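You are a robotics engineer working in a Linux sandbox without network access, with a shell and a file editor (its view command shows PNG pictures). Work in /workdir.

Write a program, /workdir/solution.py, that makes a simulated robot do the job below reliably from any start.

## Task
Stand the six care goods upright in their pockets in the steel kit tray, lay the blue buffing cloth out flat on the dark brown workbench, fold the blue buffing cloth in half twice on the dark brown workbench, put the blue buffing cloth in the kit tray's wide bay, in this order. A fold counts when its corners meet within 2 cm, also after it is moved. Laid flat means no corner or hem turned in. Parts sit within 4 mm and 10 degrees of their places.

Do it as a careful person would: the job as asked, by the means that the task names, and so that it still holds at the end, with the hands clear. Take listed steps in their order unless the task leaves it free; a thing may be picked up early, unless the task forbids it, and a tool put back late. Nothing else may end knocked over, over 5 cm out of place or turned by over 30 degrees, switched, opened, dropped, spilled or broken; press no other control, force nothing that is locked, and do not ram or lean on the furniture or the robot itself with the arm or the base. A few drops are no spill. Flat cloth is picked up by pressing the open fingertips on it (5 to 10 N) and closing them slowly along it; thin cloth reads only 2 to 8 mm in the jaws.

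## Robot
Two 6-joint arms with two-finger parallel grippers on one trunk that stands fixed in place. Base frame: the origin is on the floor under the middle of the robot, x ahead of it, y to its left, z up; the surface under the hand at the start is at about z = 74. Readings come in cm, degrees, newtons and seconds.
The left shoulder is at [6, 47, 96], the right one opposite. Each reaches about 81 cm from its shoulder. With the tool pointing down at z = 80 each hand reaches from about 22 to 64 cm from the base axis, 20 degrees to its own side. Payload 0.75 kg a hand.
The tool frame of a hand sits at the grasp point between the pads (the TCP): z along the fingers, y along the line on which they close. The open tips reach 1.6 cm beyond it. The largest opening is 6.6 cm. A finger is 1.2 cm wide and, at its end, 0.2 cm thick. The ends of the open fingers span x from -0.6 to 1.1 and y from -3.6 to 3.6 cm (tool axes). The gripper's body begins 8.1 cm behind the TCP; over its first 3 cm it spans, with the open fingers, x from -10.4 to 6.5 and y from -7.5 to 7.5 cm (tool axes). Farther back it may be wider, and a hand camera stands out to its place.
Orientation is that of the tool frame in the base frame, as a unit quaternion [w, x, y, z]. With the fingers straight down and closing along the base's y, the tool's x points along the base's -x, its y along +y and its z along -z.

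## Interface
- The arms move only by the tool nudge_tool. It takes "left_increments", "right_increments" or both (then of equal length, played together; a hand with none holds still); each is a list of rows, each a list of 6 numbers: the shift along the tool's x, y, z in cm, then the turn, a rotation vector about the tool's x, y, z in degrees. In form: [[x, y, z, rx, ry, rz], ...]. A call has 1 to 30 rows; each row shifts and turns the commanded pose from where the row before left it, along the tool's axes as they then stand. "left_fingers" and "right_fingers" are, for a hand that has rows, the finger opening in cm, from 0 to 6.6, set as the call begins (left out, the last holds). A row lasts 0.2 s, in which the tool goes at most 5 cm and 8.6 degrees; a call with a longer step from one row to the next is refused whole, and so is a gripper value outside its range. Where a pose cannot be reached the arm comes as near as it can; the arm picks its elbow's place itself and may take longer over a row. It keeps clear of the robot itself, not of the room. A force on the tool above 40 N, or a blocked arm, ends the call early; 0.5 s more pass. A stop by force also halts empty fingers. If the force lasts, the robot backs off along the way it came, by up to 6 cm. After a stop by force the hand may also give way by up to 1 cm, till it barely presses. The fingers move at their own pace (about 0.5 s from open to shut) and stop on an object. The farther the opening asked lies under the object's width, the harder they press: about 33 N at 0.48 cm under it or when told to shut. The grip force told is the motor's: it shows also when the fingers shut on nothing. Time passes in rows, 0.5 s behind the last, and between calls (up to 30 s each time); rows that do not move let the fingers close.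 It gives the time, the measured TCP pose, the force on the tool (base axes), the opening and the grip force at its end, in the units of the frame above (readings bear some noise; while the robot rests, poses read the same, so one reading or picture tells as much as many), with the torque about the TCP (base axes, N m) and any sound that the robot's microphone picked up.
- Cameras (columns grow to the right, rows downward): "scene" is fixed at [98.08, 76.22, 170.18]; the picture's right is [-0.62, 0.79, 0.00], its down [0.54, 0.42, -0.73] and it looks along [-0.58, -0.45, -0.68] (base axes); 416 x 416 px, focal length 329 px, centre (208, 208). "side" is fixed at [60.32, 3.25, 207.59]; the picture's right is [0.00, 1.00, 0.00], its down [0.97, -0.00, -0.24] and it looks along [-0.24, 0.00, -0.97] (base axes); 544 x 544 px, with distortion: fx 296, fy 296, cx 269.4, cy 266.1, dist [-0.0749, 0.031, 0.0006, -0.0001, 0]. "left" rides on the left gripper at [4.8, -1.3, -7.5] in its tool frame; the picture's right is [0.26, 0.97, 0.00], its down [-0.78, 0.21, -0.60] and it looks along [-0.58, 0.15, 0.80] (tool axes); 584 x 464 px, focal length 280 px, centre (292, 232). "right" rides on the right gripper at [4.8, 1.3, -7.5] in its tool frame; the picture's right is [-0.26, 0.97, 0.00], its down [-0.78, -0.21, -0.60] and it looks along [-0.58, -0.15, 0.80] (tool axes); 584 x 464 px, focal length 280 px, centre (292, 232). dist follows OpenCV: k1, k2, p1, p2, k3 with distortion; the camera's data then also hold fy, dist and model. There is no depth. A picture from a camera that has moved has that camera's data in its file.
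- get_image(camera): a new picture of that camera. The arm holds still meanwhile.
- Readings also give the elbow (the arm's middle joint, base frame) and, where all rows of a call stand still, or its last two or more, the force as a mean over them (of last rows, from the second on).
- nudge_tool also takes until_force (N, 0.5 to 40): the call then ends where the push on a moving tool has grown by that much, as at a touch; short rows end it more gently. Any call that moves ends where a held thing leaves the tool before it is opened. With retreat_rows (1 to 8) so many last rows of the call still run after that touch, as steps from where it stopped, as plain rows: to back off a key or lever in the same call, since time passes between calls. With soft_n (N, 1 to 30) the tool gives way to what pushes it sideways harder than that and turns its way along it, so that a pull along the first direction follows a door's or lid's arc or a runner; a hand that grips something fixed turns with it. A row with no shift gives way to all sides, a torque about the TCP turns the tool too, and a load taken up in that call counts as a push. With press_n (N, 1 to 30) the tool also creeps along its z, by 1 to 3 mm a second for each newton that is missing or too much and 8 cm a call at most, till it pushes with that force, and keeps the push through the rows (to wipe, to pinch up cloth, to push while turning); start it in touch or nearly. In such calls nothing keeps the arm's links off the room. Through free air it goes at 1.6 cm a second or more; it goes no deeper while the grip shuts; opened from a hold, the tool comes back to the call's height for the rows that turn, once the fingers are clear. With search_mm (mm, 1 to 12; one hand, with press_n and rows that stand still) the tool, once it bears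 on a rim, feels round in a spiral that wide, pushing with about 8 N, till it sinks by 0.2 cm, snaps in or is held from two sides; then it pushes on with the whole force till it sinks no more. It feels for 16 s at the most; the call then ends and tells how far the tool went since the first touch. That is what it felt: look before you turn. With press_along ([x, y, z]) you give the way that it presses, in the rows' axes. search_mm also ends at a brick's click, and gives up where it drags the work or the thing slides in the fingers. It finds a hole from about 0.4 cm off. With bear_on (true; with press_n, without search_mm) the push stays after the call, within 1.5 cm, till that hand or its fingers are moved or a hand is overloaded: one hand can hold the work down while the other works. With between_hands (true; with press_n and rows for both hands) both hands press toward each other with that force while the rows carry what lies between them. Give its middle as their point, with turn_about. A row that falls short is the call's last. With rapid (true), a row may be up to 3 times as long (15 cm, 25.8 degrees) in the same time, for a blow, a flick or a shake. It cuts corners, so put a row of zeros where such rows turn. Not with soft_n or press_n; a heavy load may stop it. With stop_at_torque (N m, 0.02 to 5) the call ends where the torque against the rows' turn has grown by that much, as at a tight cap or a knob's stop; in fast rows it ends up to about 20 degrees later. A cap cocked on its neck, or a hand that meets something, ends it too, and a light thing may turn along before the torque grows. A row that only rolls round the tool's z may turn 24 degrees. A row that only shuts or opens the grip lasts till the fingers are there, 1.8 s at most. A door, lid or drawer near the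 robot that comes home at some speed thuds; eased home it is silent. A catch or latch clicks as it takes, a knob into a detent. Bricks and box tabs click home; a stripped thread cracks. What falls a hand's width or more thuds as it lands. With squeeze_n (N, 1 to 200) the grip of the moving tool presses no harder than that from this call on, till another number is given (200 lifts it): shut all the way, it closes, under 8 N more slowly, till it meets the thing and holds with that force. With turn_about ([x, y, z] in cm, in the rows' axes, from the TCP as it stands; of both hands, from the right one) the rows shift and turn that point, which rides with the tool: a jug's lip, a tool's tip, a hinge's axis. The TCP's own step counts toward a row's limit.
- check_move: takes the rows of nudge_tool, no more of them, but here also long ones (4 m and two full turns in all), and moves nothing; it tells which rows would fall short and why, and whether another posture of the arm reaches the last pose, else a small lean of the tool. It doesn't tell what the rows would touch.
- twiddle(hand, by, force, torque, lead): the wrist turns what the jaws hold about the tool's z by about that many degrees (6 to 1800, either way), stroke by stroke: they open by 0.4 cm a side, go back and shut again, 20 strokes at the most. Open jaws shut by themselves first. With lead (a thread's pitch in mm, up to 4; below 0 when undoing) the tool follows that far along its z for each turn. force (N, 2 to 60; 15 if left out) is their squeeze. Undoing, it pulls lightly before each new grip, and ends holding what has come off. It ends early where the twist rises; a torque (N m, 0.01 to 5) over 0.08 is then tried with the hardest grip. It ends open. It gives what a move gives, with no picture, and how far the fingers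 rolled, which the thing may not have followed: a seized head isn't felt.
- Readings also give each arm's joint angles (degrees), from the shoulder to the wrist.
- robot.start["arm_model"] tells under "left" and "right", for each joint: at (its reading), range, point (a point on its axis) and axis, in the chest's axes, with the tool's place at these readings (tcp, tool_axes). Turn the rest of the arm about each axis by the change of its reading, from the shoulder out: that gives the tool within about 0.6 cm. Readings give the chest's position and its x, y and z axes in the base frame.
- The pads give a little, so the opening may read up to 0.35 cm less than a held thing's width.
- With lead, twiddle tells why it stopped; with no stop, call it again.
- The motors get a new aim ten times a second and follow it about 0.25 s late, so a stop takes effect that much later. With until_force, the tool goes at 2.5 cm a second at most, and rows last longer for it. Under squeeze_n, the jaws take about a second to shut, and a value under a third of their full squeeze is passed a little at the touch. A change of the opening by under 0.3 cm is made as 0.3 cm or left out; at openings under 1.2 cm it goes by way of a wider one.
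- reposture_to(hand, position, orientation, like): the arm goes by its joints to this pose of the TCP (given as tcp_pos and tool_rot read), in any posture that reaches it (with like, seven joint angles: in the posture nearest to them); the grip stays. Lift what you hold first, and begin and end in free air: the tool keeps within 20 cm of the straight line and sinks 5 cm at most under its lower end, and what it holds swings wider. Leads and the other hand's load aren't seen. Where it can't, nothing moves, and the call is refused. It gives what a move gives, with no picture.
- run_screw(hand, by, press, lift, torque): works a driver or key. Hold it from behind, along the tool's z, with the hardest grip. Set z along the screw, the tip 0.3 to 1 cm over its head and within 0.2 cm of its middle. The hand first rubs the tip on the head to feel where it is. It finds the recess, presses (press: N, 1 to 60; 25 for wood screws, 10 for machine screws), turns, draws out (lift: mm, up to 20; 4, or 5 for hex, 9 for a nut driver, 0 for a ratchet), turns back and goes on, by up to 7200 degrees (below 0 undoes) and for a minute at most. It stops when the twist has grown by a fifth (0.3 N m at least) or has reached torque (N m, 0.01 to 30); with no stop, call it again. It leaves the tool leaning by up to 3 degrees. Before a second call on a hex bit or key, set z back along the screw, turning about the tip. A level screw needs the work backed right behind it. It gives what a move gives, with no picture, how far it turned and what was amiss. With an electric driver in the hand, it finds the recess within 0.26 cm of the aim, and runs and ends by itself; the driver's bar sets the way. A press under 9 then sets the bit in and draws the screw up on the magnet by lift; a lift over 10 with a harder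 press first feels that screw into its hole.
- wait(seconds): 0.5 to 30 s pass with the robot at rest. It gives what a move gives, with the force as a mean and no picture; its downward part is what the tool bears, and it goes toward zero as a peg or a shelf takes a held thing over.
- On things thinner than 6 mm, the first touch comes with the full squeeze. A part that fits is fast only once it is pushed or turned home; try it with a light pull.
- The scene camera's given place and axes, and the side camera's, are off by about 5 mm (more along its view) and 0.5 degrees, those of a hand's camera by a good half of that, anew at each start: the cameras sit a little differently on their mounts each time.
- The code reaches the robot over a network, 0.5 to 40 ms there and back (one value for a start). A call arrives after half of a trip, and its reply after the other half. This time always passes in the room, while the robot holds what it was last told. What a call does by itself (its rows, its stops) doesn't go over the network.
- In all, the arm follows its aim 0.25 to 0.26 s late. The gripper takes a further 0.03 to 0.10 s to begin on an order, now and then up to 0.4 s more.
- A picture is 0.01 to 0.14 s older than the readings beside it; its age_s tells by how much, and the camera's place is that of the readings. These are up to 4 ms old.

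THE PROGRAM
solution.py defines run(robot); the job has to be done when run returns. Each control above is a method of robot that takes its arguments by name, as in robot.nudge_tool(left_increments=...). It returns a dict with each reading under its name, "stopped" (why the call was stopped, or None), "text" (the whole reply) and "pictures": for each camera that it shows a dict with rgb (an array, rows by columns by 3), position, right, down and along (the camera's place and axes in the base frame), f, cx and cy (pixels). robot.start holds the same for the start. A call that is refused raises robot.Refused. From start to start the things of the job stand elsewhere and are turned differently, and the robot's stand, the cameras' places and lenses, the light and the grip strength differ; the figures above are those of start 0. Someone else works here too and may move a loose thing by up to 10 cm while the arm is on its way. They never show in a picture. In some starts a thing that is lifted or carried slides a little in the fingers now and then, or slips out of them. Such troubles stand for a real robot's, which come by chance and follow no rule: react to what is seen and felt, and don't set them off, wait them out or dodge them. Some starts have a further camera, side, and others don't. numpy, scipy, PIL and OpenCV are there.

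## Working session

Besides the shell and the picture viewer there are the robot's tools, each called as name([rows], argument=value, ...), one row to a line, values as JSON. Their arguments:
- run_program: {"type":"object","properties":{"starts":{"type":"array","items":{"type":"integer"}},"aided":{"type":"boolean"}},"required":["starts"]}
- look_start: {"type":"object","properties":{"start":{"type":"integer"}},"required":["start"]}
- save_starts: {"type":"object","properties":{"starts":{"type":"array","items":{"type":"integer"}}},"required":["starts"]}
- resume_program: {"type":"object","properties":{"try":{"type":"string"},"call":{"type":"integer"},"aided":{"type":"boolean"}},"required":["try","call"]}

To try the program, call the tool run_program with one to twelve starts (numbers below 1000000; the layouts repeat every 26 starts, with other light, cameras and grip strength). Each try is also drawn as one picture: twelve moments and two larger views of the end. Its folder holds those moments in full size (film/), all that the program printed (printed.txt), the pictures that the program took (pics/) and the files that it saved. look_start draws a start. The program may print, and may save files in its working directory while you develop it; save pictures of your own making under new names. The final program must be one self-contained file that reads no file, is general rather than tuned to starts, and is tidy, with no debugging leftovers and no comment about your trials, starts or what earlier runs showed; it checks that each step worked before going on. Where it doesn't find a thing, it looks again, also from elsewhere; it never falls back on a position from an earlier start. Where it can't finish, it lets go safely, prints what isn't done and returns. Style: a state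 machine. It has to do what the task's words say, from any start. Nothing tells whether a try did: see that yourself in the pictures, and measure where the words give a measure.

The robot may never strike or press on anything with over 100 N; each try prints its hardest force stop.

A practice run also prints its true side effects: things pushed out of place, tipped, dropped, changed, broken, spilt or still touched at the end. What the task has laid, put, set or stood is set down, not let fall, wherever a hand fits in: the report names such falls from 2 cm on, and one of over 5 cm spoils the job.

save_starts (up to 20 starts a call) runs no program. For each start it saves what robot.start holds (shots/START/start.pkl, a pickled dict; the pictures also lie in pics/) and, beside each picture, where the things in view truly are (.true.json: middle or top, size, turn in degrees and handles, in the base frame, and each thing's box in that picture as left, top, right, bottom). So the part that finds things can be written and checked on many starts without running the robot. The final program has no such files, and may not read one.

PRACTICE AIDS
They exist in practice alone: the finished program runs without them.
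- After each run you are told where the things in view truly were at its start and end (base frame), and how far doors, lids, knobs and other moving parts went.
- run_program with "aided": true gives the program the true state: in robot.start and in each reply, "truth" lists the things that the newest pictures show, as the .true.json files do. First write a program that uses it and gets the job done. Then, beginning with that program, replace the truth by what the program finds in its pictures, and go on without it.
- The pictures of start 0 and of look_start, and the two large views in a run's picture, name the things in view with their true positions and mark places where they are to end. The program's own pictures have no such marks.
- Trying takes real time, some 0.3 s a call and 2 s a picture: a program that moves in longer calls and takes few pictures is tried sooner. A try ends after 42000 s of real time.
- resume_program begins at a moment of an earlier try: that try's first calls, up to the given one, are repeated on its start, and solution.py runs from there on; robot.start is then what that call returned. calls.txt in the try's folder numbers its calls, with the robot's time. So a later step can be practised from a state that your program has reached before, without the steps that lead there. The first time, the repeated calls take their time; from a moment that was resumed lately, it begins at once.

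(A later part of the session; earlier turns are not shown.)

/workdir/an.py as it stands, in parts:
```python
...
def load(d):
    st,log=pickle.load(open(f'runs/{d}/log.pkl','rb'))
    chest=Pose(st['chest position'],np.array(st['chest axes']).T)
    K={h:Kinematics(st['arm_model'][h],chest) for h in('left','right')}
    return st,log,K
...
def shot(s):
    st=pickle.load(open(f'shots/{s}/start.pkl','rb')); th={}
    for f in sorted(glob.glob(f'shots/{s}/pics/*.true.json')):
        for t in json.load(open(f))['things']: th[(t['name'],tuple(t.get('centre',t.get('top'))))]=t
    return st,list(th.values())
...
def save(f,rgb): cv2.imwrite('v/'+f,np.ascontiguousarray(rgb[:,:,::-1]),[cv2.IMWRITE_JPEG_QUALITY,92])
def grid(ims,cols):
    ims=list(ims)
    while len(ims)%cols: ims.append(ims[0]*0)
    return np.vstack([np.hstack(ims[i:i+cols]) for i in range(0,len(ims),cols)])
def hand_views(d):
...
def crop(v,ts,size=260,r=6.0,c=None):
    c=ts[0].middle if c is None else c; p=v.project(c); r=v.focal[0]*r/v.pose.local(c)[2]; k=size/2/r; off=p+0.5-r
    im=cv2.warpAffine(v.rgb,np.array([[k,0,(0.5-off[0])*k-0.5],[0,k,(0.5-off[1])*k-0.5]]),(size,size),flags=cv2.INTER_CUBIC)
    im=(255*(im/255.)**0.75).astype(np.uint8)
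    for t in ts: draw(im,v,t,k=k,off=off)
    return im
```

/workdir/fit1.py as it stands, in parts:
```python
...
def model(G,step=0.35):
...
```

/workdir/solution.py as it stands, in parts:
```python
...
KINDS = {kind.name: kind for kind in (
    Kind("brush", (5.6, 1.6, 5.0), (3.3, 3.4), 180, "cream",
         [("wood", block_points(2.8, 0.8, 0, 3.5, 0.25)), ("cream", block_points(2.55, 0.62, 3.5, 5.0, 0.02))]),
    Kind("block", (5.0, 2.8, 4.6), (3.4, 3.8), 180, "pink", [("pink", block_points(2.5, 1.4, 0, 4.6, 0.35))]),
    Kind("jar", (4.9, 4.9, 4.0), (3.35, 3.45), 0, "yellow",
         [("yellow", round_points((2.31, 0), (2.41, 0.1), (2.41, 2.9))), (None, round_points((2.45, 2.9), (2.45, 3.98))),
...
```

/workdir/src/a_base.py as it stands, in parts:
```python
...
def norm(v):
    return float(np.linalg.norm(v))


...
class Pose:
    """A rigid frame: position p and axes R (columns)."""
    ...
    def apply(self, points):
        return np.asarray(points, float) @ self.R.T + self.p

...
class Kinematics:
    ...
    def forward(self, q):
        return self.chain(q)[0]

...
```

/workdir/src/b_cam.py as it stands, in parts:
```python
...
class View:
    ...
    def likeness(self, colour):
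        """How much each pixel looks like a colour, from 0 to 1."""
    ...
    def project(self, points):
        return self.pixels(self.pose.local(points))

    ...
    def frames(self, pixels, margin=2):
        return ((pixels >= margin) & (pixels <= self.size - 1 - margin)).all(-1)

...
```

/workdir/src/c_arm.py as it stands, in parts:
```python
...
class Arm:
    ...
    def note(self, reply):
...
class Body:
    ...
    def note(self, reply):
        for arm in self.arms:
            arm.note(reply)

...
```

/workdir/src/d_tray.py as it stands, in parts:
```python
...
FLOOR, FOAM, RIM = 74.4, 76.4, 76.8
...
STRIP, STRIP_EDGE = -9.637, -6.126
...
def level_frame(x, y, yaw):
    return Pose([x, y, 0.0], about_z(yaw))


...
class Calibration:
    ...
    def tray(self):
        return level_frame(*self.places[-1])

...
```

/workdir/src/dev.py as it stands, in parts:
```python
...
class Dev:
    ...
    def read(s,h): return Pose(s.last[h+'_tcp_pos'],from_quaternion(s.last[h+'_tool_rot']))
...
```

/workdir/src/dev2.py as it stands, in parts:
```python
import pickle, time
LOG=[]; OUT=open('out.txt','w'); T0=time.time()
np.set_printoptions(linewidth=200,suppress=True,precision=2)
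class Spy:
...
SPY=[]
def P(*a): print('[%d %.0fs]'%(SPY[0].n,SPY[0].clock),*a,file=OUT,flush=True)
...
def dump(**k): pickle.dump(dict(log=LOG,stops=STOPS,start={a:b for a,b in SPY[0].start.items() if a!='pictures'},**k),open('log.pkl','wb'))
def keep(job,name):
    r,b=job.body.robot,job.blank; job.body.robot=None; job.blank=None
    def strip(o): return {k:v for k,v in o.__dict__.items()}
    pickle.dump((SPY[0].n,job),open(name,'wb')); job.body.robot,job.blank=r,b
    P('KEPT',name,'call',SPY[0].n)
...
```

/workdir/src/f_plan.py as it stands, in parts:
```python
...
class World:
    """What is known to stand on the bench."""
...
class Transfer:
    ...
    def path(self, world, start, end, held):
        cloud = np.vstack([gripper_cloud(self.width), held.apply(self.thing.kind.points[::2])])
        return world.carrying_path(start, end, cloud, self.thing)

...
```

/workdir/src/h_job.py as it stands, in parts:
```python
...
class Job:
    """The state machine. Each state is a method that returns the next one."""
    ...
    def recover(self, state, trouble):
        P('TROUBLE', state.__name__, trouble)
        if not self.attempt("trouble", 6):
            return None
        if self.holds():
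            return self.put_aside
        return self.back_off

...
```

```bash
cd /workdir && ls exp shots runs | head -120; cat > t.py <<'E'
from an import *
st,th=shot(0)
for t in th:
    if 'cloth' in t['name']: print(json.dumps(t))
ims=[]
for s in range(0,26):
    try: st,th=shot(s)
    except Exception as e: print(s,e); continue
    c=[t for t in th if 'blue' in t['name']]
    tr=[t for t in th if 'tray' in t['name']][0]
    print(s, list(st['pictures']), np.round(tr['centre'][:2]), tr['yaw'], np.array(c[0]['own_corners']).round(0).tolist() if c else None)
E
python3 t.py
```

```text
exp:
e2.py
e3.py
e4.py
e5.py
e6.py

runs:
003_start0
004_start0
004_start11
004_start3
005_start1
006_start1
007_start1
007_start2
007_start20
007_start7
008_start0
008_start3
008_start5
008_start9
009_start18
009_start3
009_start7
010_start0
010_start7
011_start0
011_start1
011_start22
011_start7
012_start0
012_start20
012_start22
012_start7
013_start11
013_start17
013_start24
013_start25
013_start3
013_start5

shots:
0
1
10
11
12
13
14
15
16
17
18
19
2
20
21
22
23
24
25
26
27
28
29
3
30
31
32
33
34
35
36
37
38
39
4
5
6
7
8
9
{"name": "blue buffing cloth", "centre": [49.4, -6.0, 76.5], "corners": [[58.8, -6.7, 75.4], [40.5, 1.9, 75.6], [39.3, -1.3, 74.1], [58.5, -14.7, 74.1]], "top_z": 80.3, "own_corners": [[50.0, -12.0, 74.1], [58.5, -14.7, 74.1], [51.9, -13.3, 77.6], [42.6, 1.6, 74.1]], "lies_open": 0.17, "box": [232, 291, 269, 335]}
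0 ['scene', 'right', 'left', 'side'] [38. 28.] -89.0 [[50.0, -12.0, 74.0], [58.0, -15.0, 74.0], [52.0, -13.0, 78.0], [43.0, 2.0, 74.0]]
1 ['scene', 'right', 'left', 'side'] [37. 32.] -91.0 [[48.0, -14.0, 74.0], [57.0, -13.0, 74.0], [50.0, -12.0, 79.0], [39.0, 2.0, 74.0]]
2 ['scene', 'right', 'left', 'side'] [40. 24.] -180.0 [[46.0, -11.0, 74.0], [56.0, -8.0, 74.0], [52.0, -10.0, 78.0], [28.0, -11.0, 74.0]]
3 ['scene', 'right', 'left', 'side'] [42. 50.] 177.0 [[43.0, 2.0, 74.0], [52.0, 2.0, 74.0], [44.0, 1.0, 76.0], [35.0, 20.0, 75.0]]
4 ['scene', 'right', 'left', 'side'] [36. 27.] 171.0 [[39.0, -19.0, 74.0], [46.0, -22.0, 76.0], [43.0, -19.0, 79.0], [29.0, -5.0, 74.0]]
5 ['scene', 'right', 'left', 'side'] [44. 53.] -93.0 [[50.0, 7.0, 74.0], [58.0, 9.0, 74.0], [52.0, 8.0, 76.0], [35.0, 19.0, 74.0]]
6 ['scene', 'right', 'left', 'side'] [32. 26.] -88.0 [[33.0, -21.0, 74.0], [43.0, -20.0, 74.0], [33.0, -22.0, 77.0], [26.0, -9.0, 74.0]]
7 ['scene', 'right', 'left', 'side'] [35. 28.] -92.0 [[42.0, -19.0, 74.0], [52.0, -21.0, 74.0], [44.0, -19.0, 77.0], [34.0, -8.0, 74.0]]
8 ['scene', 'right', 'left', 'side'] [38. 48.] -89.0 [[40.0, 8.0, 74.0], [49.0, 8.0, 74.0], [40.0, 8.0, 77.0], [30.0, 25.0, 74.0]]
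9 ['scene', 'right', 'left', 'side'] [38. 31.] -90.0 [[47.0, -6.0, 74.0], [56.0, -5.0, 74.0], [48.0, -6.0, 79.0], [32.0, 4.0, 74.0]]
10 ['scene', 'right', 'left', 'side'] [34. 24.] -86.0 [[39.0, -22.0, 74.0], [48.0, -25.0, 74.0], [42.0, -23.0, 76.0], [27.0, -9.0, 74.0]]
11 ['scene', 'right', 'left', 'side'] [35. 27.] 89.0 [[33.0, -14.0, 74.0], [41.0, -18.0, 74.0], [37.0, -12.0, 80.0], [25.0, 1.0, 74.0]]
12 ['scene', 'right', 'left', 'side'] [43. 54.] 178.0 [[42.0, 6.0, 74.0], [52.0, 7.0, 74.0], [44.0, 7.0, 77.0], [29.0, 20.0, 74.0]]
13 ['scene', 'right', 'left', 'side'] [33. 28.] -92.0 [[39.0, -23.0, 74.0], [47.0, -24.0, 74.0], [41.0, -23.0, 78.0], [26.0, -12.0, 74.0]]
14 ['scene', 'right', 'left', 'side'] [36. 25.] 74.0 [[42.0, -22.0, 74.0], [51.0, -17.0, 74.0], [42.0, -21.0, 78.0], [27.0, -14.0, 74.0]]
15 ['scene', 'right', 'left', 'side'] [38. 46.] -100.0 [[48.0, 6.0, 74.0], [56.0, 10.0, 74.0], [50.0, 7.0, 74.0], [28.0, 9.0, 74.0]]
16 ['scene', 'right', 'left', 'side'] [35. 28.] -94.0 [[36.0, -20.0, 74.0], [45.0, -14.0, 74.0], [36.0, -21.0, 78.0], [22.0, -11.0, 74.0]]
17 ['scene', 'right', 'left', 'side'] [36. 14.] 91.0 [[44.0, -24.0, 74.0], [53.0, -23.0, 74.0], [47.0, -23.0, 79.0], [31.0, -11.0, 74.0]]
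18 ['scene', 'right', 'left', 'side'] [40. 41.] -86.0 [[41.0, 4.0, 74.0], [50.0, 5.0, 74.0], [43.0, 4.0, 78.0], [26.0, 17.0, 74.0]]
19 ['scene', 'right', 'left', 'side'] [40. 52.] -93.0 [[46.0, 6.0, 74.0], [55.0, 12.0, 74.0], [50.0, 6.0, 77.0], [31.0, 6.0, 74.0]]
20 ['scene', 'right', 'left', 'side'] [38. 33.] -90.0 [[44.0, -18.0, 74.0], [53.0, -16.0, 74.0], [45.0, -18.0, 78.0], [28.0, -6.0, 74.0]]
21 ['scene', 'right', 'left', 'side'] [38. 46.] -92.0 [[42.0, 9.0, 74.0], [52.0, 10.0, 74.0], [44.0, 9.0, 76.0], [32.0, 24.0, 74.0]]
22 ['scene', 'right', 'left', 'side'] [33. 28.] -94.0 [[40.0, -24.0, 74.0], [49.0, -22.0, 74.0], [40.0, -25.0, 78.0], [26.0, -18.0, 74.0]]
23 ['scene', 'right', 'left', 'side'] [40. 43.] -89.0 [[39.0, 5.0, 74.0], [47.0, 3.0, 75.0], [41.0, 7.0, 78.0], [33.0, 19.0, 74.0]]
24 ['scene', 'right', 'left', 'side'] [33. 21.] 94.0 [[42.0, -28.0, 74.0], [52.0, -27.0, 74.0], [44.0, -25.0, 80.0], [32.0, -12.0, 74.0]]
25 ['scene', 'right', 'left', 'side'] [35. 23.] 7.0 [[38.0, -19.0, 74.0], [48.0, -20.0, 74.0], [40.0, -20.0, 77.0], [30.0, -5.0, 74.0]]
```

View /workdir/start0/pics/000_side.png

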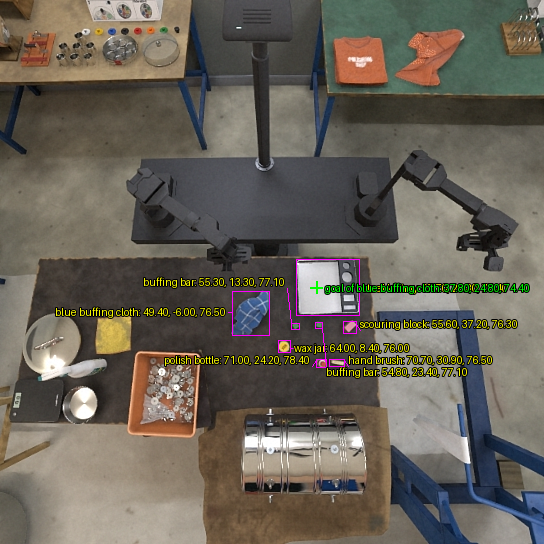

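```bash
cd /workdir && cat > t.py <<'E'
from an import *
for s in range(26,40):
    a=[t for t in shot(s)[1] if 'blue' in t['name']][0]; b=[t for t in shot(s-26)[1] if 'blue' in t['name']][0]
    print(s, np.abs(np.array(a['own_corners'])-b['own_corners']).max().round(1), end='; ')
ims=[]
for d in ['012_start7','012_start0','012_start22','012_start20','013_start3','013_start5','013_start11','013_start17','013_start25']:
    L,vs=hand_views(d)
    c=[t for t in L['start']['truth'] if 'blue' in t['name']][0] if 'truth' in L['start'] else None
    c=np.array(c['centre'])
    best=max([v for v in vs if v.frames(v.project(c),100)],key=lambda v:(v.likeness('blue')>0.5).sum()*(1-0) * (v.pose.p[2]-74)/norm(v.pose.p-c))
    ims.append(crop(best,[],420,16,c))
save('a.jpg',grid(ims,3))
E
python3 t.py; ls runs/005_start1 runs/006_start1 runs/006_start1/pics | head -80; cat exp/e4.py | head -80
```

```text
26 0.0; 27 0.1; 28 0.1; 29 0.0; 30 0.0; 31 0.0; 32 0.0; 33 0.0; 34 0.0; 35 0.1; 36 0.0; 37 0.0; 38 0.0; 39 0.0; runs/005_start1:
calls.txt
film
film.png
out.txt
pics
printed.txt
solution.py

runs/006_start1:
calls.txt
film
film.png
log.pkl
out.txt
pics
printed.txt
solution.py

runs/006_start1/pics:
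000_left.json
000_left.png
000_right.json
000_right.png
000_scene.json
000_scene.png
000_side.json
000_side.png
001_side.json
001_side.png
004_right.json
004_right.png
006_right.json
006_right.png
012_right.json
012_right.png
014_right.json
014_right.png
016_right.json
016_right.png
019_right.json
019_right.png
022_right.json
022_right.png
024_right.json
024_right.png
025_side.json
025_side.png
026_scene.json
026_scene.png
028_right.json
028_right.png
029_side.json
029_side.png
030_scene.json
030_scene.png
032_right.json
032_right.png
033_side.json
033_side.png
034_scene.json
034_scene.png
036_side.json
036_side.png
038_left.json
038_left.png
041_side.json
041_side.png
042_left.json
042_left.png
045_side.json
045_side.png
046_scene.json
046_scene.png
047_right.json
047_right.png
def run(robot):
    d=Dev(robot); rng=np.random.default_rng(1); st=robot.start
    chest=Pose(st['chest position'],np.array(st['chest axes']).T)
    K={h:Kinematics(st['arm_model'][h],chest) for h in('left','right')}
    H=('left','right');q={}
    for h,sg in zip(H,(1,-1)):
        d.repo(h,Pose([42,40*sg,105],pointing_down(0))); q[h]=K[h].inverse(d.cmd[h],np.array(d.last[h+'_joint angles'])[K[h].used])
    def goq(Q,tag,n=None):
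        n=n or int(max(np.abs(Q[h]-q[h]).max() for h in H)/3)+1; kw={}
        for h in H:
            rows=[]
            for i in range(1,n+1):
                P=K[h].forward(q[h]+(Q[h]-q[h])*i/n); e=d.cmd[h].inverse()@P; rows.append([float(x) for x in list(e.p)+list(turn_of(e.R))]); d.cmd[h]=P
            kw[h+'_increments']=rows; q[h]=Q[h]
        d.last=robot.nudge_tool(**kw)
        for h in H: d.rec(h,tag)
    for it in range(14):
        Q={}
        for h,sg in zip(H,(1,-1)):
            while 1:
                p=vec(rng.uniform(32,68),sg*rng.uniform(22,55),rng.uniform(97,115))
                qq=K[h].inverse(Pose(p,pointing_down(rng.uniform(-40,40),rng.uniform(0,35),rng.uniform(-60,60))),q[h])
                if qq is not None and 15<qq[4]<115 and qq[2]>30 and abs(qq[3])<60 and np.abs(qq-q[h]).max()<70: break
            Q[h]=qq
        goq(Q,'big',max(6,int(max(np.abs(Q[h]-q[h]).max() for h in H)/2.4)+1))
        s={h:rng.choice([-1.,1.],6) for h in H}
        for k in (1.0,1.0,1.0,0.5,0.2,0.2) if it%2 else (3.5,):
            goq({h:q[h]+k*s[h] for h in H},'small',3 if k>3 else 1)
        if it%2: goq(dict(q),'still',2)
    d.repo('right',Pose([40,-12,100],pointing_down(0)))
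    d.repo('left',Pose([40,14,99],pointing_down(-90,50)));d.pic('left')
    d.repo('right',Pose([40,-12,100],pointing_down(90)));d.pic('left')
    d.go('right',d.cmd['right'],right_fingers=2);d.pic('left')
    d.save()
```

View /workdir/v/a.jpg

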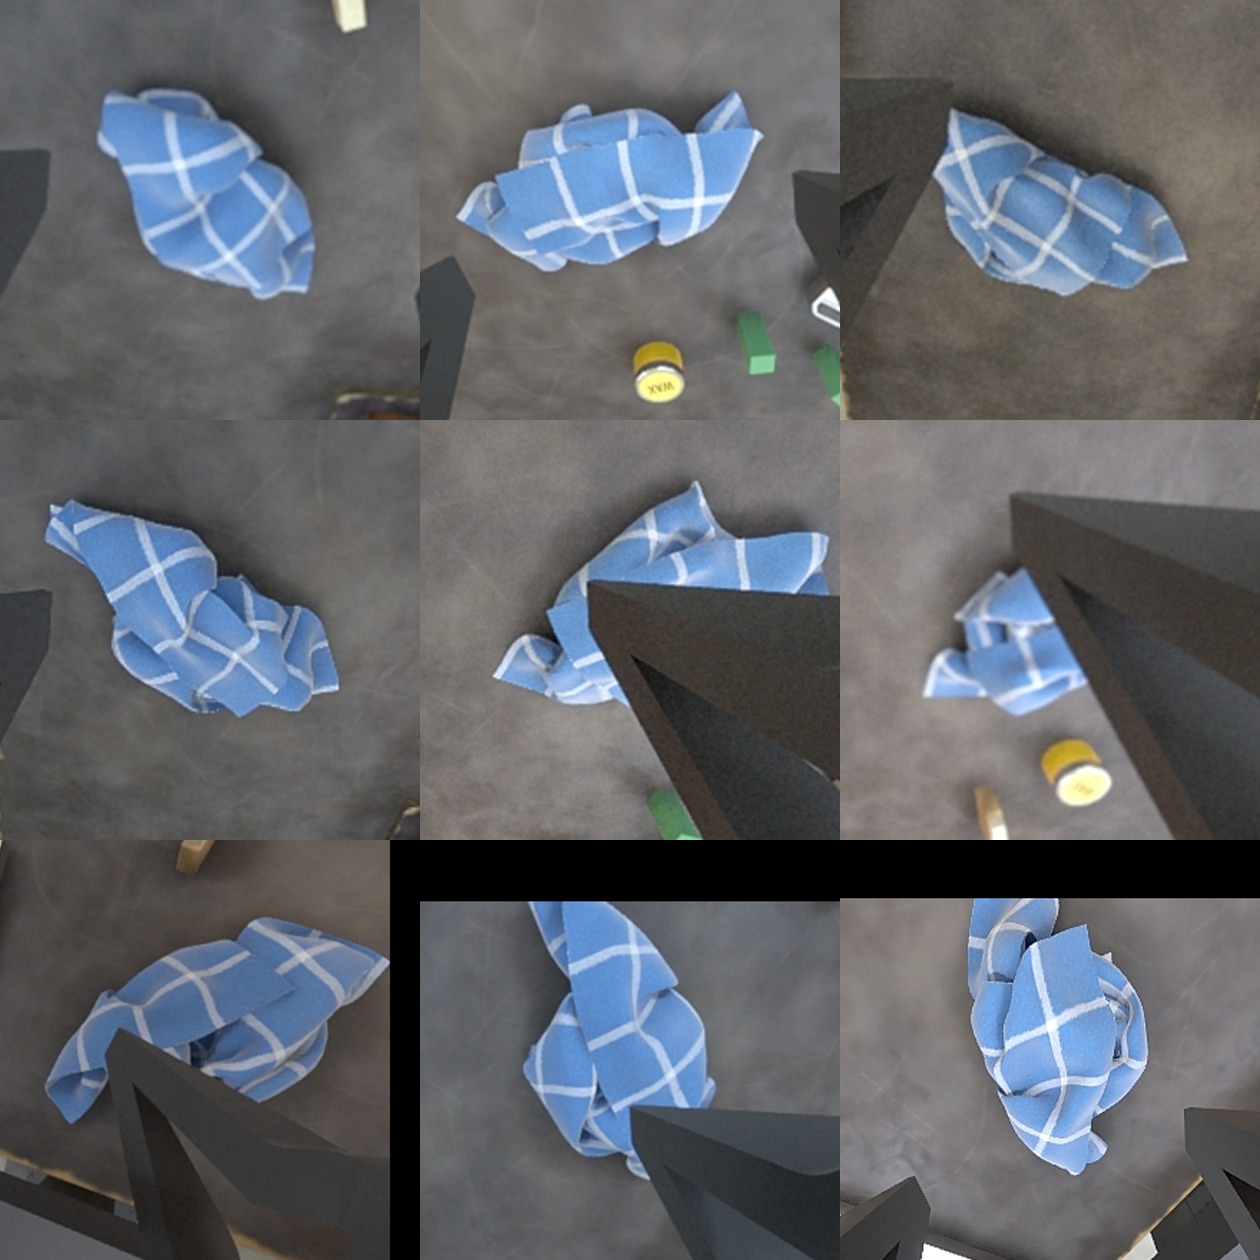

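```bash
cd /workdir && tail -4 runs/012_start7/calls.txt | cut -c1-250; tail -5 runs/012_start7/out.txt | cut -c1-200; python3 - <<'E'
import pickle
L=pickle.load(open('runs/012_start7/log.pkl','rb'))
print(L.keys(), L['tray'], L['start'].keys())
print(L['stops'][-1]); print({k:v for k,v in L['log'][-1].items() if k!='truth'})
print([t['name'] for t in L['log'][-1]['truth']])
E
cat runs/012_start7/printed.txt | head -30; ls runs/012_start7; du -sh runs; df -h . | tail -1
```

```text
214 292.5 s get_image
215 294.1 s nudge_tool
216 294.1 s get_image
217 297.0 s nudge_tool
[216 294s]   tray share 0.99 1 110 [0. 0. 0.] [-0.15  0.01 -0.13 -0.21 -0.26  0.32]
[216 294s]   TRUE [([25.9, 37.6, 78.8], 32.0, 0)] [35.38 27.82  0.  ]
[216 294s]   seated 5 0.89 0.97 [-0.01  0.01  0.34  0.41  0.12 -0.57]
[216 294s] DONE [0, 1, 2, 3, 4, 5]
[217 297s] real 347.73968744277954
dict_keys(['log', 'stops', 'start', 'tray']) [ 35.15118524  28.03984953 -91.26447512] dict_keys(['stopped', 'text', 'clock', 'left_tcp_pos', 'left_tool_rot', 'left_wrist_force', 'left_moment', 'left_opening', 'left_gripper_force', 'left_joint angles', 'left_elbow', 'right_tcp_pos', 'right_tool_rot', 'right_wrist_force', 'right_moment', 'right_opening', 'right_gripper_force', 'right_joint angles', 'right_elbow', 'chest position', 'chest axes', 'truth', 'arm_model'])
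{'n': 217, 'side': 'left', 'before': array([ 28.00883775, -10.730052  , 124.21809214,   0.68751407,
        67.10045956,   3.89850771]), 'q': array([-46.937425  , -18.91726301, 110.30510528,   1.15221347,
        89.17203724,  -0.49115034]), 'goal': array([-46.85950378, -18.45899319, 109.70347147,   0.89159349,
        89.59872236,  -0.47666808]), 'aim': array([-47.15369925, -19.57423018, 108.46924326,   1.06079949,
        89.73093367,  -0.81725222]), 'drift': array([-1., -1., -1.,  1.,  1., -1.]), 'loads': array([ 0.00000000e+00,  2.84950596e+00,  3.61192057e+00, -1.55818041e-02,
        8.12007857e-02,  1.79279548e-03]), 'give': array([[0.00000000e+00, 2.94195469e-01],
       [1.56694577e-01, 6.62193290e-01],
       [1.60211975e-01, 6.56110781e-01],
       [5.91606961e-01, 1.61980862e-01],
       [3.74511762e-01, 1.61251736e-01],
       [1.78188803e-05, 3.40584115e-01]]), 'rows': 11, 'force': array([ 0. ,  1. , -1.5])}
{'n': 216, 'side': 'left', 'q': array([ 28.00883775, -10.730052  , 124.21809214,   0.68751407,
        67.10045956,   3.89850771]), 'pose': (array([ 25.77408649,  34.59302915, 102.28323197]), array([[ 0.18319552,  0.79180576,  0.58265172],
       [ 0.98307489, -0.14862556, -0.10711775],
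       [ 0.00178048,  0.59241377, -0.8056319 ]])), 'mount': (array([ 4.63501026, -1.46036658, -7.5176883 ]), array([[ 2.57409258e-01, -7.77157121e-01, -5.74253675e-01],
       [ 9.66302448e-01,  2.07164593e-01,  1.52782231e-01],
       [ 2.29229797e-04, -5.94230292e-01,  8.04294913e-01]])), 'opening': 6.58, 'errors': array([-1.25707195e-02, -3.67668678e-02,  3.83300355e-01, -6.22205314e-01,
       -1.01566326e+00, -1.32121389e+00, -2.95492221e-01, -1.64033353e-01,
        6.77929128e-02,  2.33710881e-01,  7.33828883e-02,  4.55575928e-02,
        1.23572811e-16,  1.06457519e-15,  5.74186723e-01,  3.19854124e-01,
        1.72069659e-01]), 'tint': array([-0.01857185,  0.02661575,  4.1661587 ], dtype=float32)}
['steel kit tray', 'polish bottle', 'wax jar', 'buffing bar', 'buffing bar', 'scouring block', 'hand brush', 'blue buffing cloth', 'dark brown workbench', "kit tray's wide bay"]
calls.txt
film
film.png
log.pkl
out.txt
pics
printed.txt
solution.py
919M	runs
/dev/vda        252G  2.7G   79G   4% /
```

```bash
cd /workdir && mkdir -p ck && python3 - <<'E'
s=open('src/dev2.py').read()
s=s[:s.index('def keep(')]
s+='''class Saver(pickle.Pickler):
    def persistent_id(s,o):
        if isinstance(o,type) and globals().get(o.__name__) is o and o.__module__==Pose.__module__: return ('cls',o.__name__)
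        if isinstance(o,Spy): return ('robot',)
        if isinstance(o,Kind): return ('kind',o.name)
class Loader(pickle.Unpickler):
    def persistent_load(s,p): return globals()[p[1]] if p[0]=='cls' else SPY[0] if p[0]=='robot' else KINDS[p[1]]
def mark(r): return [r['clock']]+list(r['left_tcp_pos'])+list(r['right_tcp_pos'])
def keep(job,state):
    """checkpoint before a state"""
    import os; os.makedirs('ck',exist_ok=True) if 0 else None
    with open('ck_%d.pkl'%SPY[0].n,'wb') as f:
        pickle.dump(dict(n=SPY[0].n,mark=mark(SPY[0].last),state=state),f)
        j=copy.copy(job); j.grain=None; j.calibration=None
        if j.blank is not None:
            j.blank=copy.copy(j.blank)
            for k in ('smooth','shade','tint','tint_bounds'): setattr(j.blank,k,None)
            j.blank.likenesses={}
        Saver(f).dump(j)
def revive():
    import glob
    m=np.array(mark(SPY[0].start)); best=[]
    for f in glob.glob('/workdir/ck/*.pkl')+glob.glob('/workdir/runs/*/ck_*.pkl'):
        h=pickle.load(open(f,'rb')); d=np.abs(np.array(h['mark'])-m); best.append((d[0]*0.05+d[1:].sum(),f))
    d,f=min(best,key=lambda b:(round(b[0],2),[-ord(c) for c in b[1]]))
    with open(f,'rb') as fh:
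        h=pickle.load(fh); job=Loader(fh).load()
    SPY[0].n=h['n']; P('REVIVED',f,'%.2f'%d,h['state'])
    fresh=Job.__new__(Job)
    if 'clock' in SPY[0].start: job.body.note(SPY[0].start)
    return job,h['state']
KEEP=set()
def drive(job,state):
    while state:
        if state.__name__ in KEEP: keep(job,state.__name__)
        try: state=state()
        except Trouble as trouble: state=job.recover(state,trouble)
def main(robot):
    if 'arm_model' in robot.start:
        job=Job(robot); drive(job,job.wake)
    else:
        job,state=revive(); drive(job,getattr(job,state))
def run(robot):
    robot=Spy(robot)
    try: main(robot)
    except Exception:
        import traceback; P(traceback.format_exc()); print('EXC')
    P('real',time.time()-T0)
    dump()
'''
s=s.replace("    import os; os.makedirs('ck',exist_ok=True) if 0 else None\n","").replace("    fresh=Job.__new__(Job)\n","")
open('src/dev2.py','w').write(s)
E
cat > mkstate.py <<'E'
"""checkpoints for the finished goods runs 012/013, rebuilt from their logs"""
from an import *
import re
exec(open('src/dev2.py').read().replace("open('out.txt','w')","sys.stdout"))
for d in ['012_start7','012_start0','012_start22','012_start20','013_start3','013_start5','013_start11','013_start17','013_start25']:
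    L=pickle.load(open(f'runs/{d}/log.pkl','rb')); st=dict(L['start']); st['pictures']={}
    for c in ('left','right','side','scene'):
        f=f'runs/{d}/pics/000_{c}'
        if os.path.exists(f+'.png'):
            j=json.load(open(f+'.json')); j['rgb']=cv2.imread(f+'.png')[:,:,::-1]; st['pictures'][c]=j
    class R: start=st; Refused=Exception
    SPY.clear(); spy=Spy(R); job=Job(spy)
    for arm in job.body.arms:
        e=[e for e in L['log'] if e['side']==arm.side][-1]; s=[s for s in L['stops'] if s['side']==arm.side][-1]
        arm.errors=e['errors']; arm.mount=Pose(*e['mount']); arm.give=s['give']; arm.q=s['q']; arm.goal=s['goal']; arm.aim=s['aim']; arm.drift=s['drift']
        arm.command=arm.model.forward(arm.aim); arm.give_doubt=[0.2*g for g in arm.give_doubt]
        job.body.bench_tints[arm.side]=[e['tint']]*12
        if arm.side=='right':
            # errors as of the end of the calibration are not logged unless the right hand looked again
            print(d,'right look',e['n'],np.abs(e['errors']).max().round(2), norm(arm.mount.p-arm.given_mount.p))
E
python3 mkstate.py; grep -c . runs/012_start7/out.txt
```

```text
012_start7 right look 40 0.0 0.0
012_start0 right look 39 0.0 0.0
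012_start22 right look 283 1.03 0.4252434584650183
012_start20 right look 40 0.0 0.0
013_start3 right look 40 0.0 0.0
013_start5 right look 41 0.0 0.0
013_start11 right look 218 2.47 0.42553849237958036
013_start17 right look 49 0.0 0.0
013_start25 right look 39 0.0 0.0
123
```

```bash
cd /workdir && grep -vE 'tray share|seated|standoff' runs/013_start24/out.txt | tail -45 | cut -c1-220; echo; grep -E 'seated 2|jar|DONE|TROUBLE' runs/013_start5/out.txt | cut -c1-200 | tail -30
```

```text
[137 206s]   UPRIGHT [-0.39 -0.12 -1.55 -0.38 13.95 -0.31] [-0.7  0.9  0.4]
[139 207s]   held 0.96 0.92 [ -0.33   0.06   1.06  -0.74 -14.21   0.72] 2.11
[142 210s]   held 0.94 1.00 [-0.13  0.06  0.43  0.12 -0.42 -0.14] 2.11
[142 210s]   ABOVE 10 [14.78 14.78  0.  ] [ 0.14 -0.31  0.55 -1.18 -0.13 -0.2 ] doubt 0.01
[143 211s]   DIP [ 0.05 -0.17 -0.17 -0.46 -0.19 -0.38] [ 1.2 -0.1  6.7]
[145 216s]   held 0.87 1.00 [ 0.24 -0.09 -0.8   0.28 16.08 -0.1 ] 2.11
[145 216s]   UPRIGHT [-0.18 -0.12 -0.83 -0.3  16.15  0.13] [-1.5  2.2  0.1]
[147 218s]   held 0.96 0.96 [ -0.13   0.04   0.51   0.57 -14.56  -0.28] 2.11
[150 221s]   held 0.96 0.96 [-0.08  0.    0.27 -0.27 -1.74 -0.4 ] 2.11
[150 221s]   ABOVE 10 [-14.78  14.78   0.  ] [-0.12 -0.1   0.27  0.12 -1.54 -0.37] doubt 0.01
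[151 222s]   DIP [ 0.09 -0.03 -0.2  -0.13  0.    0.05] [-1.2  2.8  2.2]
[153 227s]   held 0.87 0.94 [-0.09  0.07  0.   -1.06 -1.35 -0.24] 2.11
[153 227s]   UPRIGHT [ 0.2  -0.08 -0.06  0.79 -1.56 -0.42] [-1.8  2.   0.3]
[154 228s]   HOME 0.05 [0.08 0.25 0.11] [-0.8  3.8  3.4]
[163 236s]   TRUE [([31.9, 13.7, 77.5], -86.0, 0), ([32.3, 9.9, 77.5], 4.0, 0)] [32.46 21.45  0.  ]
[163 236s] PLAN bottle left lean 51 askew 0 width 3.2 pocket None [66.17  4.02 78.4 ] -> [54. 31. 74.] cost 5.9
[165 239s]   close look 0.90 [ 0.01 -0.08  0.01 -0.01  0.04 20.04] [0.9, 0.35]
[165 239s] PLAN bottle left lean 51 askew 0 width 3.2 pocket None [66.18  3.94 78.42] -> [54. 31. 74.] cost 5.9
[167 241s]   close look 0.90 [-0.04  0.04  0.01 -0.    0.03  7.  ] [0.9, 0.37]
[172 245s]   at grasp 0.77 0.90 [-0.21 -0.    0.33 -0.28  0.37  0.  ] tool miss [-0.22 -0.09  0.14 -0.15  0.48 -0.29]
[174 247s]   gripped 2.94 20.9 [-0.18  0.04  0.13  0.01  0.24  0.07]
[176 248s]   held 0.67 0.96 [ 0.03  0.03 -0.21 -0.29  0.82  0.05] 2.94
[176 248s] TROUBLE carry the left hand cannot go there
[178 249s]   held 0.68 0.91 [-0.01  0.    0.   -0.26 -0.38 -0.21] 2.94
[178 249s] TROUBLE carry the left hand cannot go there
[180 251s]   held 0.68 0.92 [ 0.01 -0.   -0.01 -0.19  0.01 -0.16] 2.94
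[180 251s] TROUBLE carry the left hand cannot go there
[182 252s]   held 0.69 0.92 [-0.    0.    0.   -0.25 -0.15 -0.15] 2.94
[182 252s] TROUBLE carry the left hand cannot go there
[184 254s]   held 0.69 0.88 [-0.    0.   -0.   -0.06 -0.04  0.07] 2.94
[184 254s] TROUBLE carry the left hand cannot go there
[186 255s]   held 0.69 0.92 [ 0.   -0.    0.    0.05  0.07 -0.07] 2.94
[186 255s] TROUBLE carry the left hand cannot go there
[188 256s]   held 0.69 0.88 [-0.   -0.01  0.01  0.15 -0.04 -0.21] 2.94
[188 256s] TROUBLE carry the left hand cannot go there
[188 256s] Traceback (most recent call last):
  File "solution.py", line 1973, in run
    try: job.run(); keep(job,'job.pkl')
                    ~~~~^^^^^^^^^^^^^^^
  File "solution.py", line 1963, in keep
    pickle.dump((SPY[0].n,job),open(name,'wb')); job.body.robot,job.blank=r,b
    ~~~~~~~~~~~^^^^^^^^^^^^^^^^^^^^^^^^^^^^^^^^
_pickle.PicklingError: Can't pickle <class '<run_path>.Job'>: import of module '<run_path>' failed

[188 256s] real 267.88181471824646

[30 66s]   seated 2 0.00 0.00 [0. 0. 0. 0. 0. 0.]
[30 66s]   seated 2 0.00 0.00 [0. 0. 0. 0. 0. 0.]
[30 66s] jar None 0.84 [58.68 26.33 76.  ] 28 True
[42 104s] PLAN jar left lean 0 askew 0 width 4.9 pocket 2 [58.68 26.33 76.  ] -> [40.28 62.68 74.4 ] cost 3.0
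[72 140s]   seated 2 0.93 1.00 [-0.09  0.1   0.08 -0.54 -0.2  -0.16]
[268 438s]   seated 2 0.34 0.00 [-0.18  0.04 -0.25 -0.45 -0.06 -0.05]
[268 438s]   seated 2 0.17 0.00 [0. 0. 0. 0. 0. 0.]
[277 461s]   seated 2 0.34 0.00 [-0.18  0.04 -0.25 -0.45 -0.06 -0.05]
[277 461s]   seated 2 0.17 0.00 [0. 0. 0. 0. 0. 0.]
[277 461s]   seated 2 0.36 0.67 [-0.14 -0.08  0.03 -3.33 -1.2   0.01]
[318 516s]   seated 2 0.37 0.85 [ 0.2  -0.22 -0.41  0.59  1.25  0.03]
[318 516s]   seated 2 0.17 0.00 [0. 0. 0. 0. 0. 0.]
[327 539s]   seated 2 0.37 0.85 [ 0.2  -0.22 -0.41  0.59  1.25  0.03]
[327 539s]   seated 2 0.17 0.00 [0. 0. 0. 0. 0. 0.]
[327 539s]   seated 2 0.36 0.62 [-0.24 -0.07  0.12 -3.25 -0.88 -0.  ]
[327 539s] DONE [0, 1, 3, 4, 5]
```

```bash
cd /workdir && grep -vE 'tray share|standoff' runs/013_start5/out.txt | grep -E 'PLAN|TROUBLE|seated|DONE|None|TRUE' | cut -c1-160 | sed -n '14,80p'; grep -vE 'tray share|seated|standoff' runs/013_start24/out.txt | sed -n '8,400p' | grep -E 'PLAN|UPRIGHT|DIP|ABOVE|held|gripped' | sed -n '25,60p' | cut -c1-170; cat > t.py <<'E'
from an import *
L,vs=hand_views('013_start5')
w=World(level_frame(*L['tray']))
ims=[crop(v,[],400,12,w.tray.apply([STRIP,0,FOAM])) for v in vs if 255<v.n<=277 and v.frames(v.project(w.tray.apply([STRIP,0,FOAM])),10)]
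print([v.n for v in vs if 255<v.n<=277 and v.frames(v.project(w.tray.apply([STRIP,0,FOAM])),10)])
save('a.jpg',grid(ims[:6],3))
E
python3 t.py
```

```text
[30 66s] jar None 0.84 [58.68 26.33 76.  ] 28 True
[30 66s] bar None 0.97 [63.93 52.51 75.1 ] -55 False
[30 66s] bar None 0.93 [69.86 54.07 77.1 ] 48 True
[30 66s] bottle None 0.77 [76.36 36.26 78.4 ] 6 True
[42 104s] PLAN jar left lean 0 askew 0 width 4.9 pocket 2 [58.68 26.33 76.  ] -> [40.28 62.68 74.4 ] cost 3.0
[72 140s]   TRUE [([40.2, 63.0, 76.4], -100.0, 0)] [43.82 52.94  0.  ]
[72 140s]   seated 2 0.93 1.00 [-0.09  0.1   0.08 -0.54 -0.2  -0.16]
[72 140s] PLAN bar left lean 20 askew 0 width 2.2 pocket 4 [69.86 54.07 77.1 ] -> [45.47 60.59 74.4 ] cost 2.3
[103 176s]   TRUE [([45.4, 60.8, 77.5], -93.0, 0), ([62.5, 51.3, 77.1], -34.0, 0)] [43.74 53.06  0.  ]
[103 176s]   seated 4 0.97 1.00 [-0.    0.05  0.17 -0.53  0.4   1.36]
[103 176s] PLAN brush left lean 25 askew 0 width 5.6 pocket None [67.39 23.02 76.49] -> [52. 23. 74.] cost 5.3
[127 212s] PLAN brush left lean 0 askew 0 width 1.6 pocket 0 [52.14 23.05 76.5 ] -> [54.08 62.06 74.4 ] cost 5.2
[156 248s]   TRUE [([54.2, 62.2, 76.9], 87.0, 0)] [43.82 53.06  0.  ]
[156 248s]   seated 0 0.92 1.00 [ 0.02  0.12 -0.43 -0.55  0.51  0.24]
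[156 248s] PLAN bottle left lean 40 askew 0 width 3.2 pocket None [76.36 36.26 78.4 ] -> [54. 33. 74.] cost 3.5
[177 281s] PLAN bottle left lean 0 askew 0 width 3.2 pocket 5 [54.15 32.94 78.4 ] -> [34.87 63.26 74.4 ] cost 0.2
[205 314s]   TRUE [([35.0, 63.5, 78.8], -103.0, 0)] [43.91 53.13  0.  ]
[205 314s]   seated 5 0.83 0.97 [ 0.09  0.21  0.23  0.43 -0.44  0.2 ]
[205 314s] PLAN block left lean 54 askew 0 width 2.8 pocket None [77.86 60.63 76.3 ] -> [54. 33. 74.] cost 6.8
[207 327s] PLAN block left lean 57 askew 0 width 2.8 pocket None [78.07 60.91 76.33] -> [54. 33. 74.] cost 7.2
[229 361s] PLAN block left lean 0 askew 0 width 5.0 pocket 1 [54.31 33.03 76.3 ] -> [49.98 62.43 74.4 ] cost 6.2
[258 395s]   TRUE [([49.9, 62.7, 76.7], 86.0, 0)] [43.85 53.06  0.  ]
[258 395s]   seated 1 0.97 1.00 [-0.15  0.19  0.33 -1.02  1.05 -0.69]
[268 438s]   seated 0 0.81 0.97 [-0.04  0.19  0.02 -0.08  1.61 -0.69]
[268 438s]   seated 1 0.92 0.98 [-0.2   0.15  0.35 -0.51 -0.12 -0.23]
[268 438s]   seated 2 0.34 0.00 [-0.18  0.04 -0.25 -0.45 -0.06 -0.05]
[268 438s]   seated 2 0.17 0.00 [0. 0. 0. 0. 0. 0.]
[268 438s]   seated 3 0.00 0.00 [0. 0. 0. 0. 0. 0.]
[268 438s]   seated 3 0.02 0.00 [0. 0. 0. 0. 0. 0.]
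[268 438s]   seated 4 0.93 1.00 [-0.13  0.06  0.2  -0.79  1.55 -0.52]
[268 438s]   seated 5 0.84 0.98 [-0.01  0.29  0.07  0.84  0.19  0.05]
[277 461s]   seated 0 0.79 0.96 [-0.08  0.16  0.03 -0.77  1.88 -0.41]
[277 461s]   seated 1 0.93 0.98 [-0.18  0.15  0.34 -0.55 -0.2  -0.13]
[277 461s]   seated 2 0.34 0.00 [-0.18  0.04 -0.25 -0.45 -0.06 -0.05]
[277 461s]   seated 2 0.17 0.00 [0. 0. 0. 0. 0. 0.]
[277 461s]   seated 2 0.36 0.67 [-0.14 -0.08  0.03 -3.33 -1.2   0.01]
[277 461s]   seated 3 0.00 0.00 [0. 0. 0. 0. 0. 0.]
[277 461s]   seated 3 0.02 0.00 [0. 0. 0. 0. 0. 0.]
[277 461s]   seated 3 0.00 0.00 [0. 0. 0. 0. 0. 0.]
[277 461s]   seated 4 0.93 1.00 [-0.13  0.06  0.2  -0.79  1.55 -0.52]
[277 461s]   seated 5 0.84 0.98 [-0.01  0.29  0.07  0.84  0.19  0.05]
[277 461s] bar None 0.96 [62.2  51.22 77.1 ] 54 True
[277 461s] PLAN bar left lean 0 askew 0 width 2.2 pocket 3 [62.2  51.22 77.1 ] -> [45.81 64.48 74.4 ] cost 1.3
[308 503s]   TRUE [([45.6, 60.9, 77.5], -93.0, 0), ([45.8, 64.8, 77.5], -3.0, 0)] [43.84 52.98  0.  ]
[308 503s]   seated 3 0.96 1.00 [-0.    0.23  0.12 -1.25  0.33  0.45]
[318 516s]   seated 0 0.68 1.00 [-0.09  0.21 -0.01 -0.92  1.17 -0.92]
[318 516s]   seated 1 0.93 0.97 [-0.22  0.17  0.33 -1.1  -0.18  0.17]
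[318 516s]   seated 2 0.37 0.85 [ 0.2  -0.22 -0.41  0.59  1.25  0.03]
[318 516s]   seated 2 0.17 0.00 [0. 0. 0. 0. 0. 0.]
[318 516s]   seated 3 0.89 0.97 [-0.06  0.22  0.12 -0.1   0.7   0.15]
[318 516s]   seated 4 0.88 1.00 [-0.18  0.11  0.21 -0.79  1.62  0.26]
[318 516s]   seated 5 0.84 0.98 [-0.02  0.25 -0.01 -0.05 -0.01 -0.18]
[327 539s]   seated 0 0.68 1.00 [-0.09  0.21 -0.01 -0.92  1.17 -0.92]
[327 539s]   seated 1 0.93 0.97 [-0.22  0.17  0.33 -1.1  -0.18  0.17]
[327 539s]   seated 2 0.37 0.85 [ 0.2  -0.22 -0.41  0.59  1.25  0.03]
[327 539s]   seated 2 0.17 0.00 [0. 0. 0. 0. 0. 0.]
[327 539s]   seated 2 0.36 0.62 [-0.24 -0.07  0.12 -3.25 -0.88 -0.  ]
[327 539s]   seated 3 0.89 0.97 [-0.06  0.22  0.12 -0.1   0.7   0.15]
[327 539s]   seated 4 0.88 1.00 [-0.18  0.11  0.21 -0.79  1.62  0.26]
[327 539s]   seated 5 0.84 0.98 [-0.02  0.25 -0.01 -0.05 -0.01 -0.18]
[327 539s] DONE [0, 1, 3, 4, 5]
[131 197s]   held 0.99 1.00 [ 0.01  0.   -0.03  0.04  0.09 -0.27] 2.11
[134 199s]   held 0.97 0.96 [-0.03  0.01  0.05 -0.04 -0.02  0.04] 2.11
[134 199s]   ABOVE 12 [14.78 14.78  0.  ] [-0.06 -0.12  0.16 -0.74 -0.06 -0.25] doubt 0.01
[135 201s]   DIP [-0.01 -0.06 -0.14 -0.63 -0.19 -0.54] [1.9 1.6 8.2]
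[137 206s]   held 0.92 0.84 [ 0.47 -0.13 -1.55  0.3  14.09 -0.19] 2.11
[137 206s]   UPRIGHT [-0.39 -0.12 -1.55 -0.38 13.95 -0.31] [-0.7  0.9  0.4]
[139 207s]   held 0.96 0.92 [ -0.33   0.06   1.06  -0.74 -14.21   0.72] 2.11
[142 210s]   held 0.94 1.00 [-0.13  0.06  0.43  0.12 -0.42 -0.14] 2.11
[142 210s]   ABOVE 10 [14.78 14.78  0.  ] [ 0.14 -0.31  0.55 -1.18 -0.13 -0.2 ] doubt 0.01
[143 211s]   DIP [ 0.05 -0.17 -0.17 -0.46 -0.19 -0.38] [ 1.2 -0.1  6.7]
[145 216s]   held 0.87 1.00 [ 0.24 -0.09 -0.8   0.28 16.08 -0.1 ] 2.11
[145 216s]   UPRIGHT [-0.18 -0.12 -0.83 -0.3  16.15  0.13] [-1.5  2.2  0.1]
[147 218s]   held 0.96 0.96 [ -0.13   0.04   0.51   0.57 -14.56  -0.28] 2.11
[150 221s]   held 0.96 0.96 [-0.08  0.    0.27 -0.27 -1.74 -0.4 ] 2.11
[150 221s]   ABOVE 10 [-14.78  14.78   0.  ] [-0.12 -0.1   0.27  0.12 -1.54 -0.37] doubt 0.01
[151 222s]   DIP [ 0.09 -0.03 -0.2  -0.13  0.    0.05] [-1.2  2.8  2.2]
[153 227s]   held 0.87 0.94 [-0.09  0.07  0.   -1.06 -1.35 -0.24] 2.11
[153 227s]   UPRIGHT [ 0.2  -0.08 -0.06  0.79 -1.56 -0.42] [-1.8  2.   0.3]
[163 236s] PLAN bottle left lean 51 askew 0 width 3.2 pocket None [66.17  4.02 78.4 ] -> [54. 31. 74.] cost 5.9
[165 239s] PLAN bottle left lean 51 askew 0 width 3.2 pocket None [66.18  3.94 78.42] -> [54. 31. 74.] cost 5.9
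[174 247s]   gripped 2.94 20.9 [-0.18  0.04  0.13  0.01  0.24  0.07]
[176 248s]   held 0.67 0.96 [ 0.03  0.03 -0.21 -0.29  0.82  0.05] 2.94
[178 249s]   held 0.68 0.91 [-0.01  0.    0.   -0.26 -0.38 -0.21] 2.94
[180 251s]   held 0.68 0.92 [ 0.01 -0.   -0.01 -0.19  0.01 -0.16] 2.94
[182 252s]   held 0.69 0.92 [-0.    0.    0.   -0.25 -0.15 -0.15] 2.94
[184 254s]   held 0.69 0.88 [-0.    0.   -0.   -0.06 -0.04  0.07] 2.94
[186 255s]   held 0.69 0.92 [ 0.   -0.    0.    0.05  0.07 -0.07] 2.94
[188 256s]   held 0.69 0.88 [-0.   -0.01  0.01  0.15 -0.04 -0.21] 2.94
[256, 258, 260, 264, 274]
```

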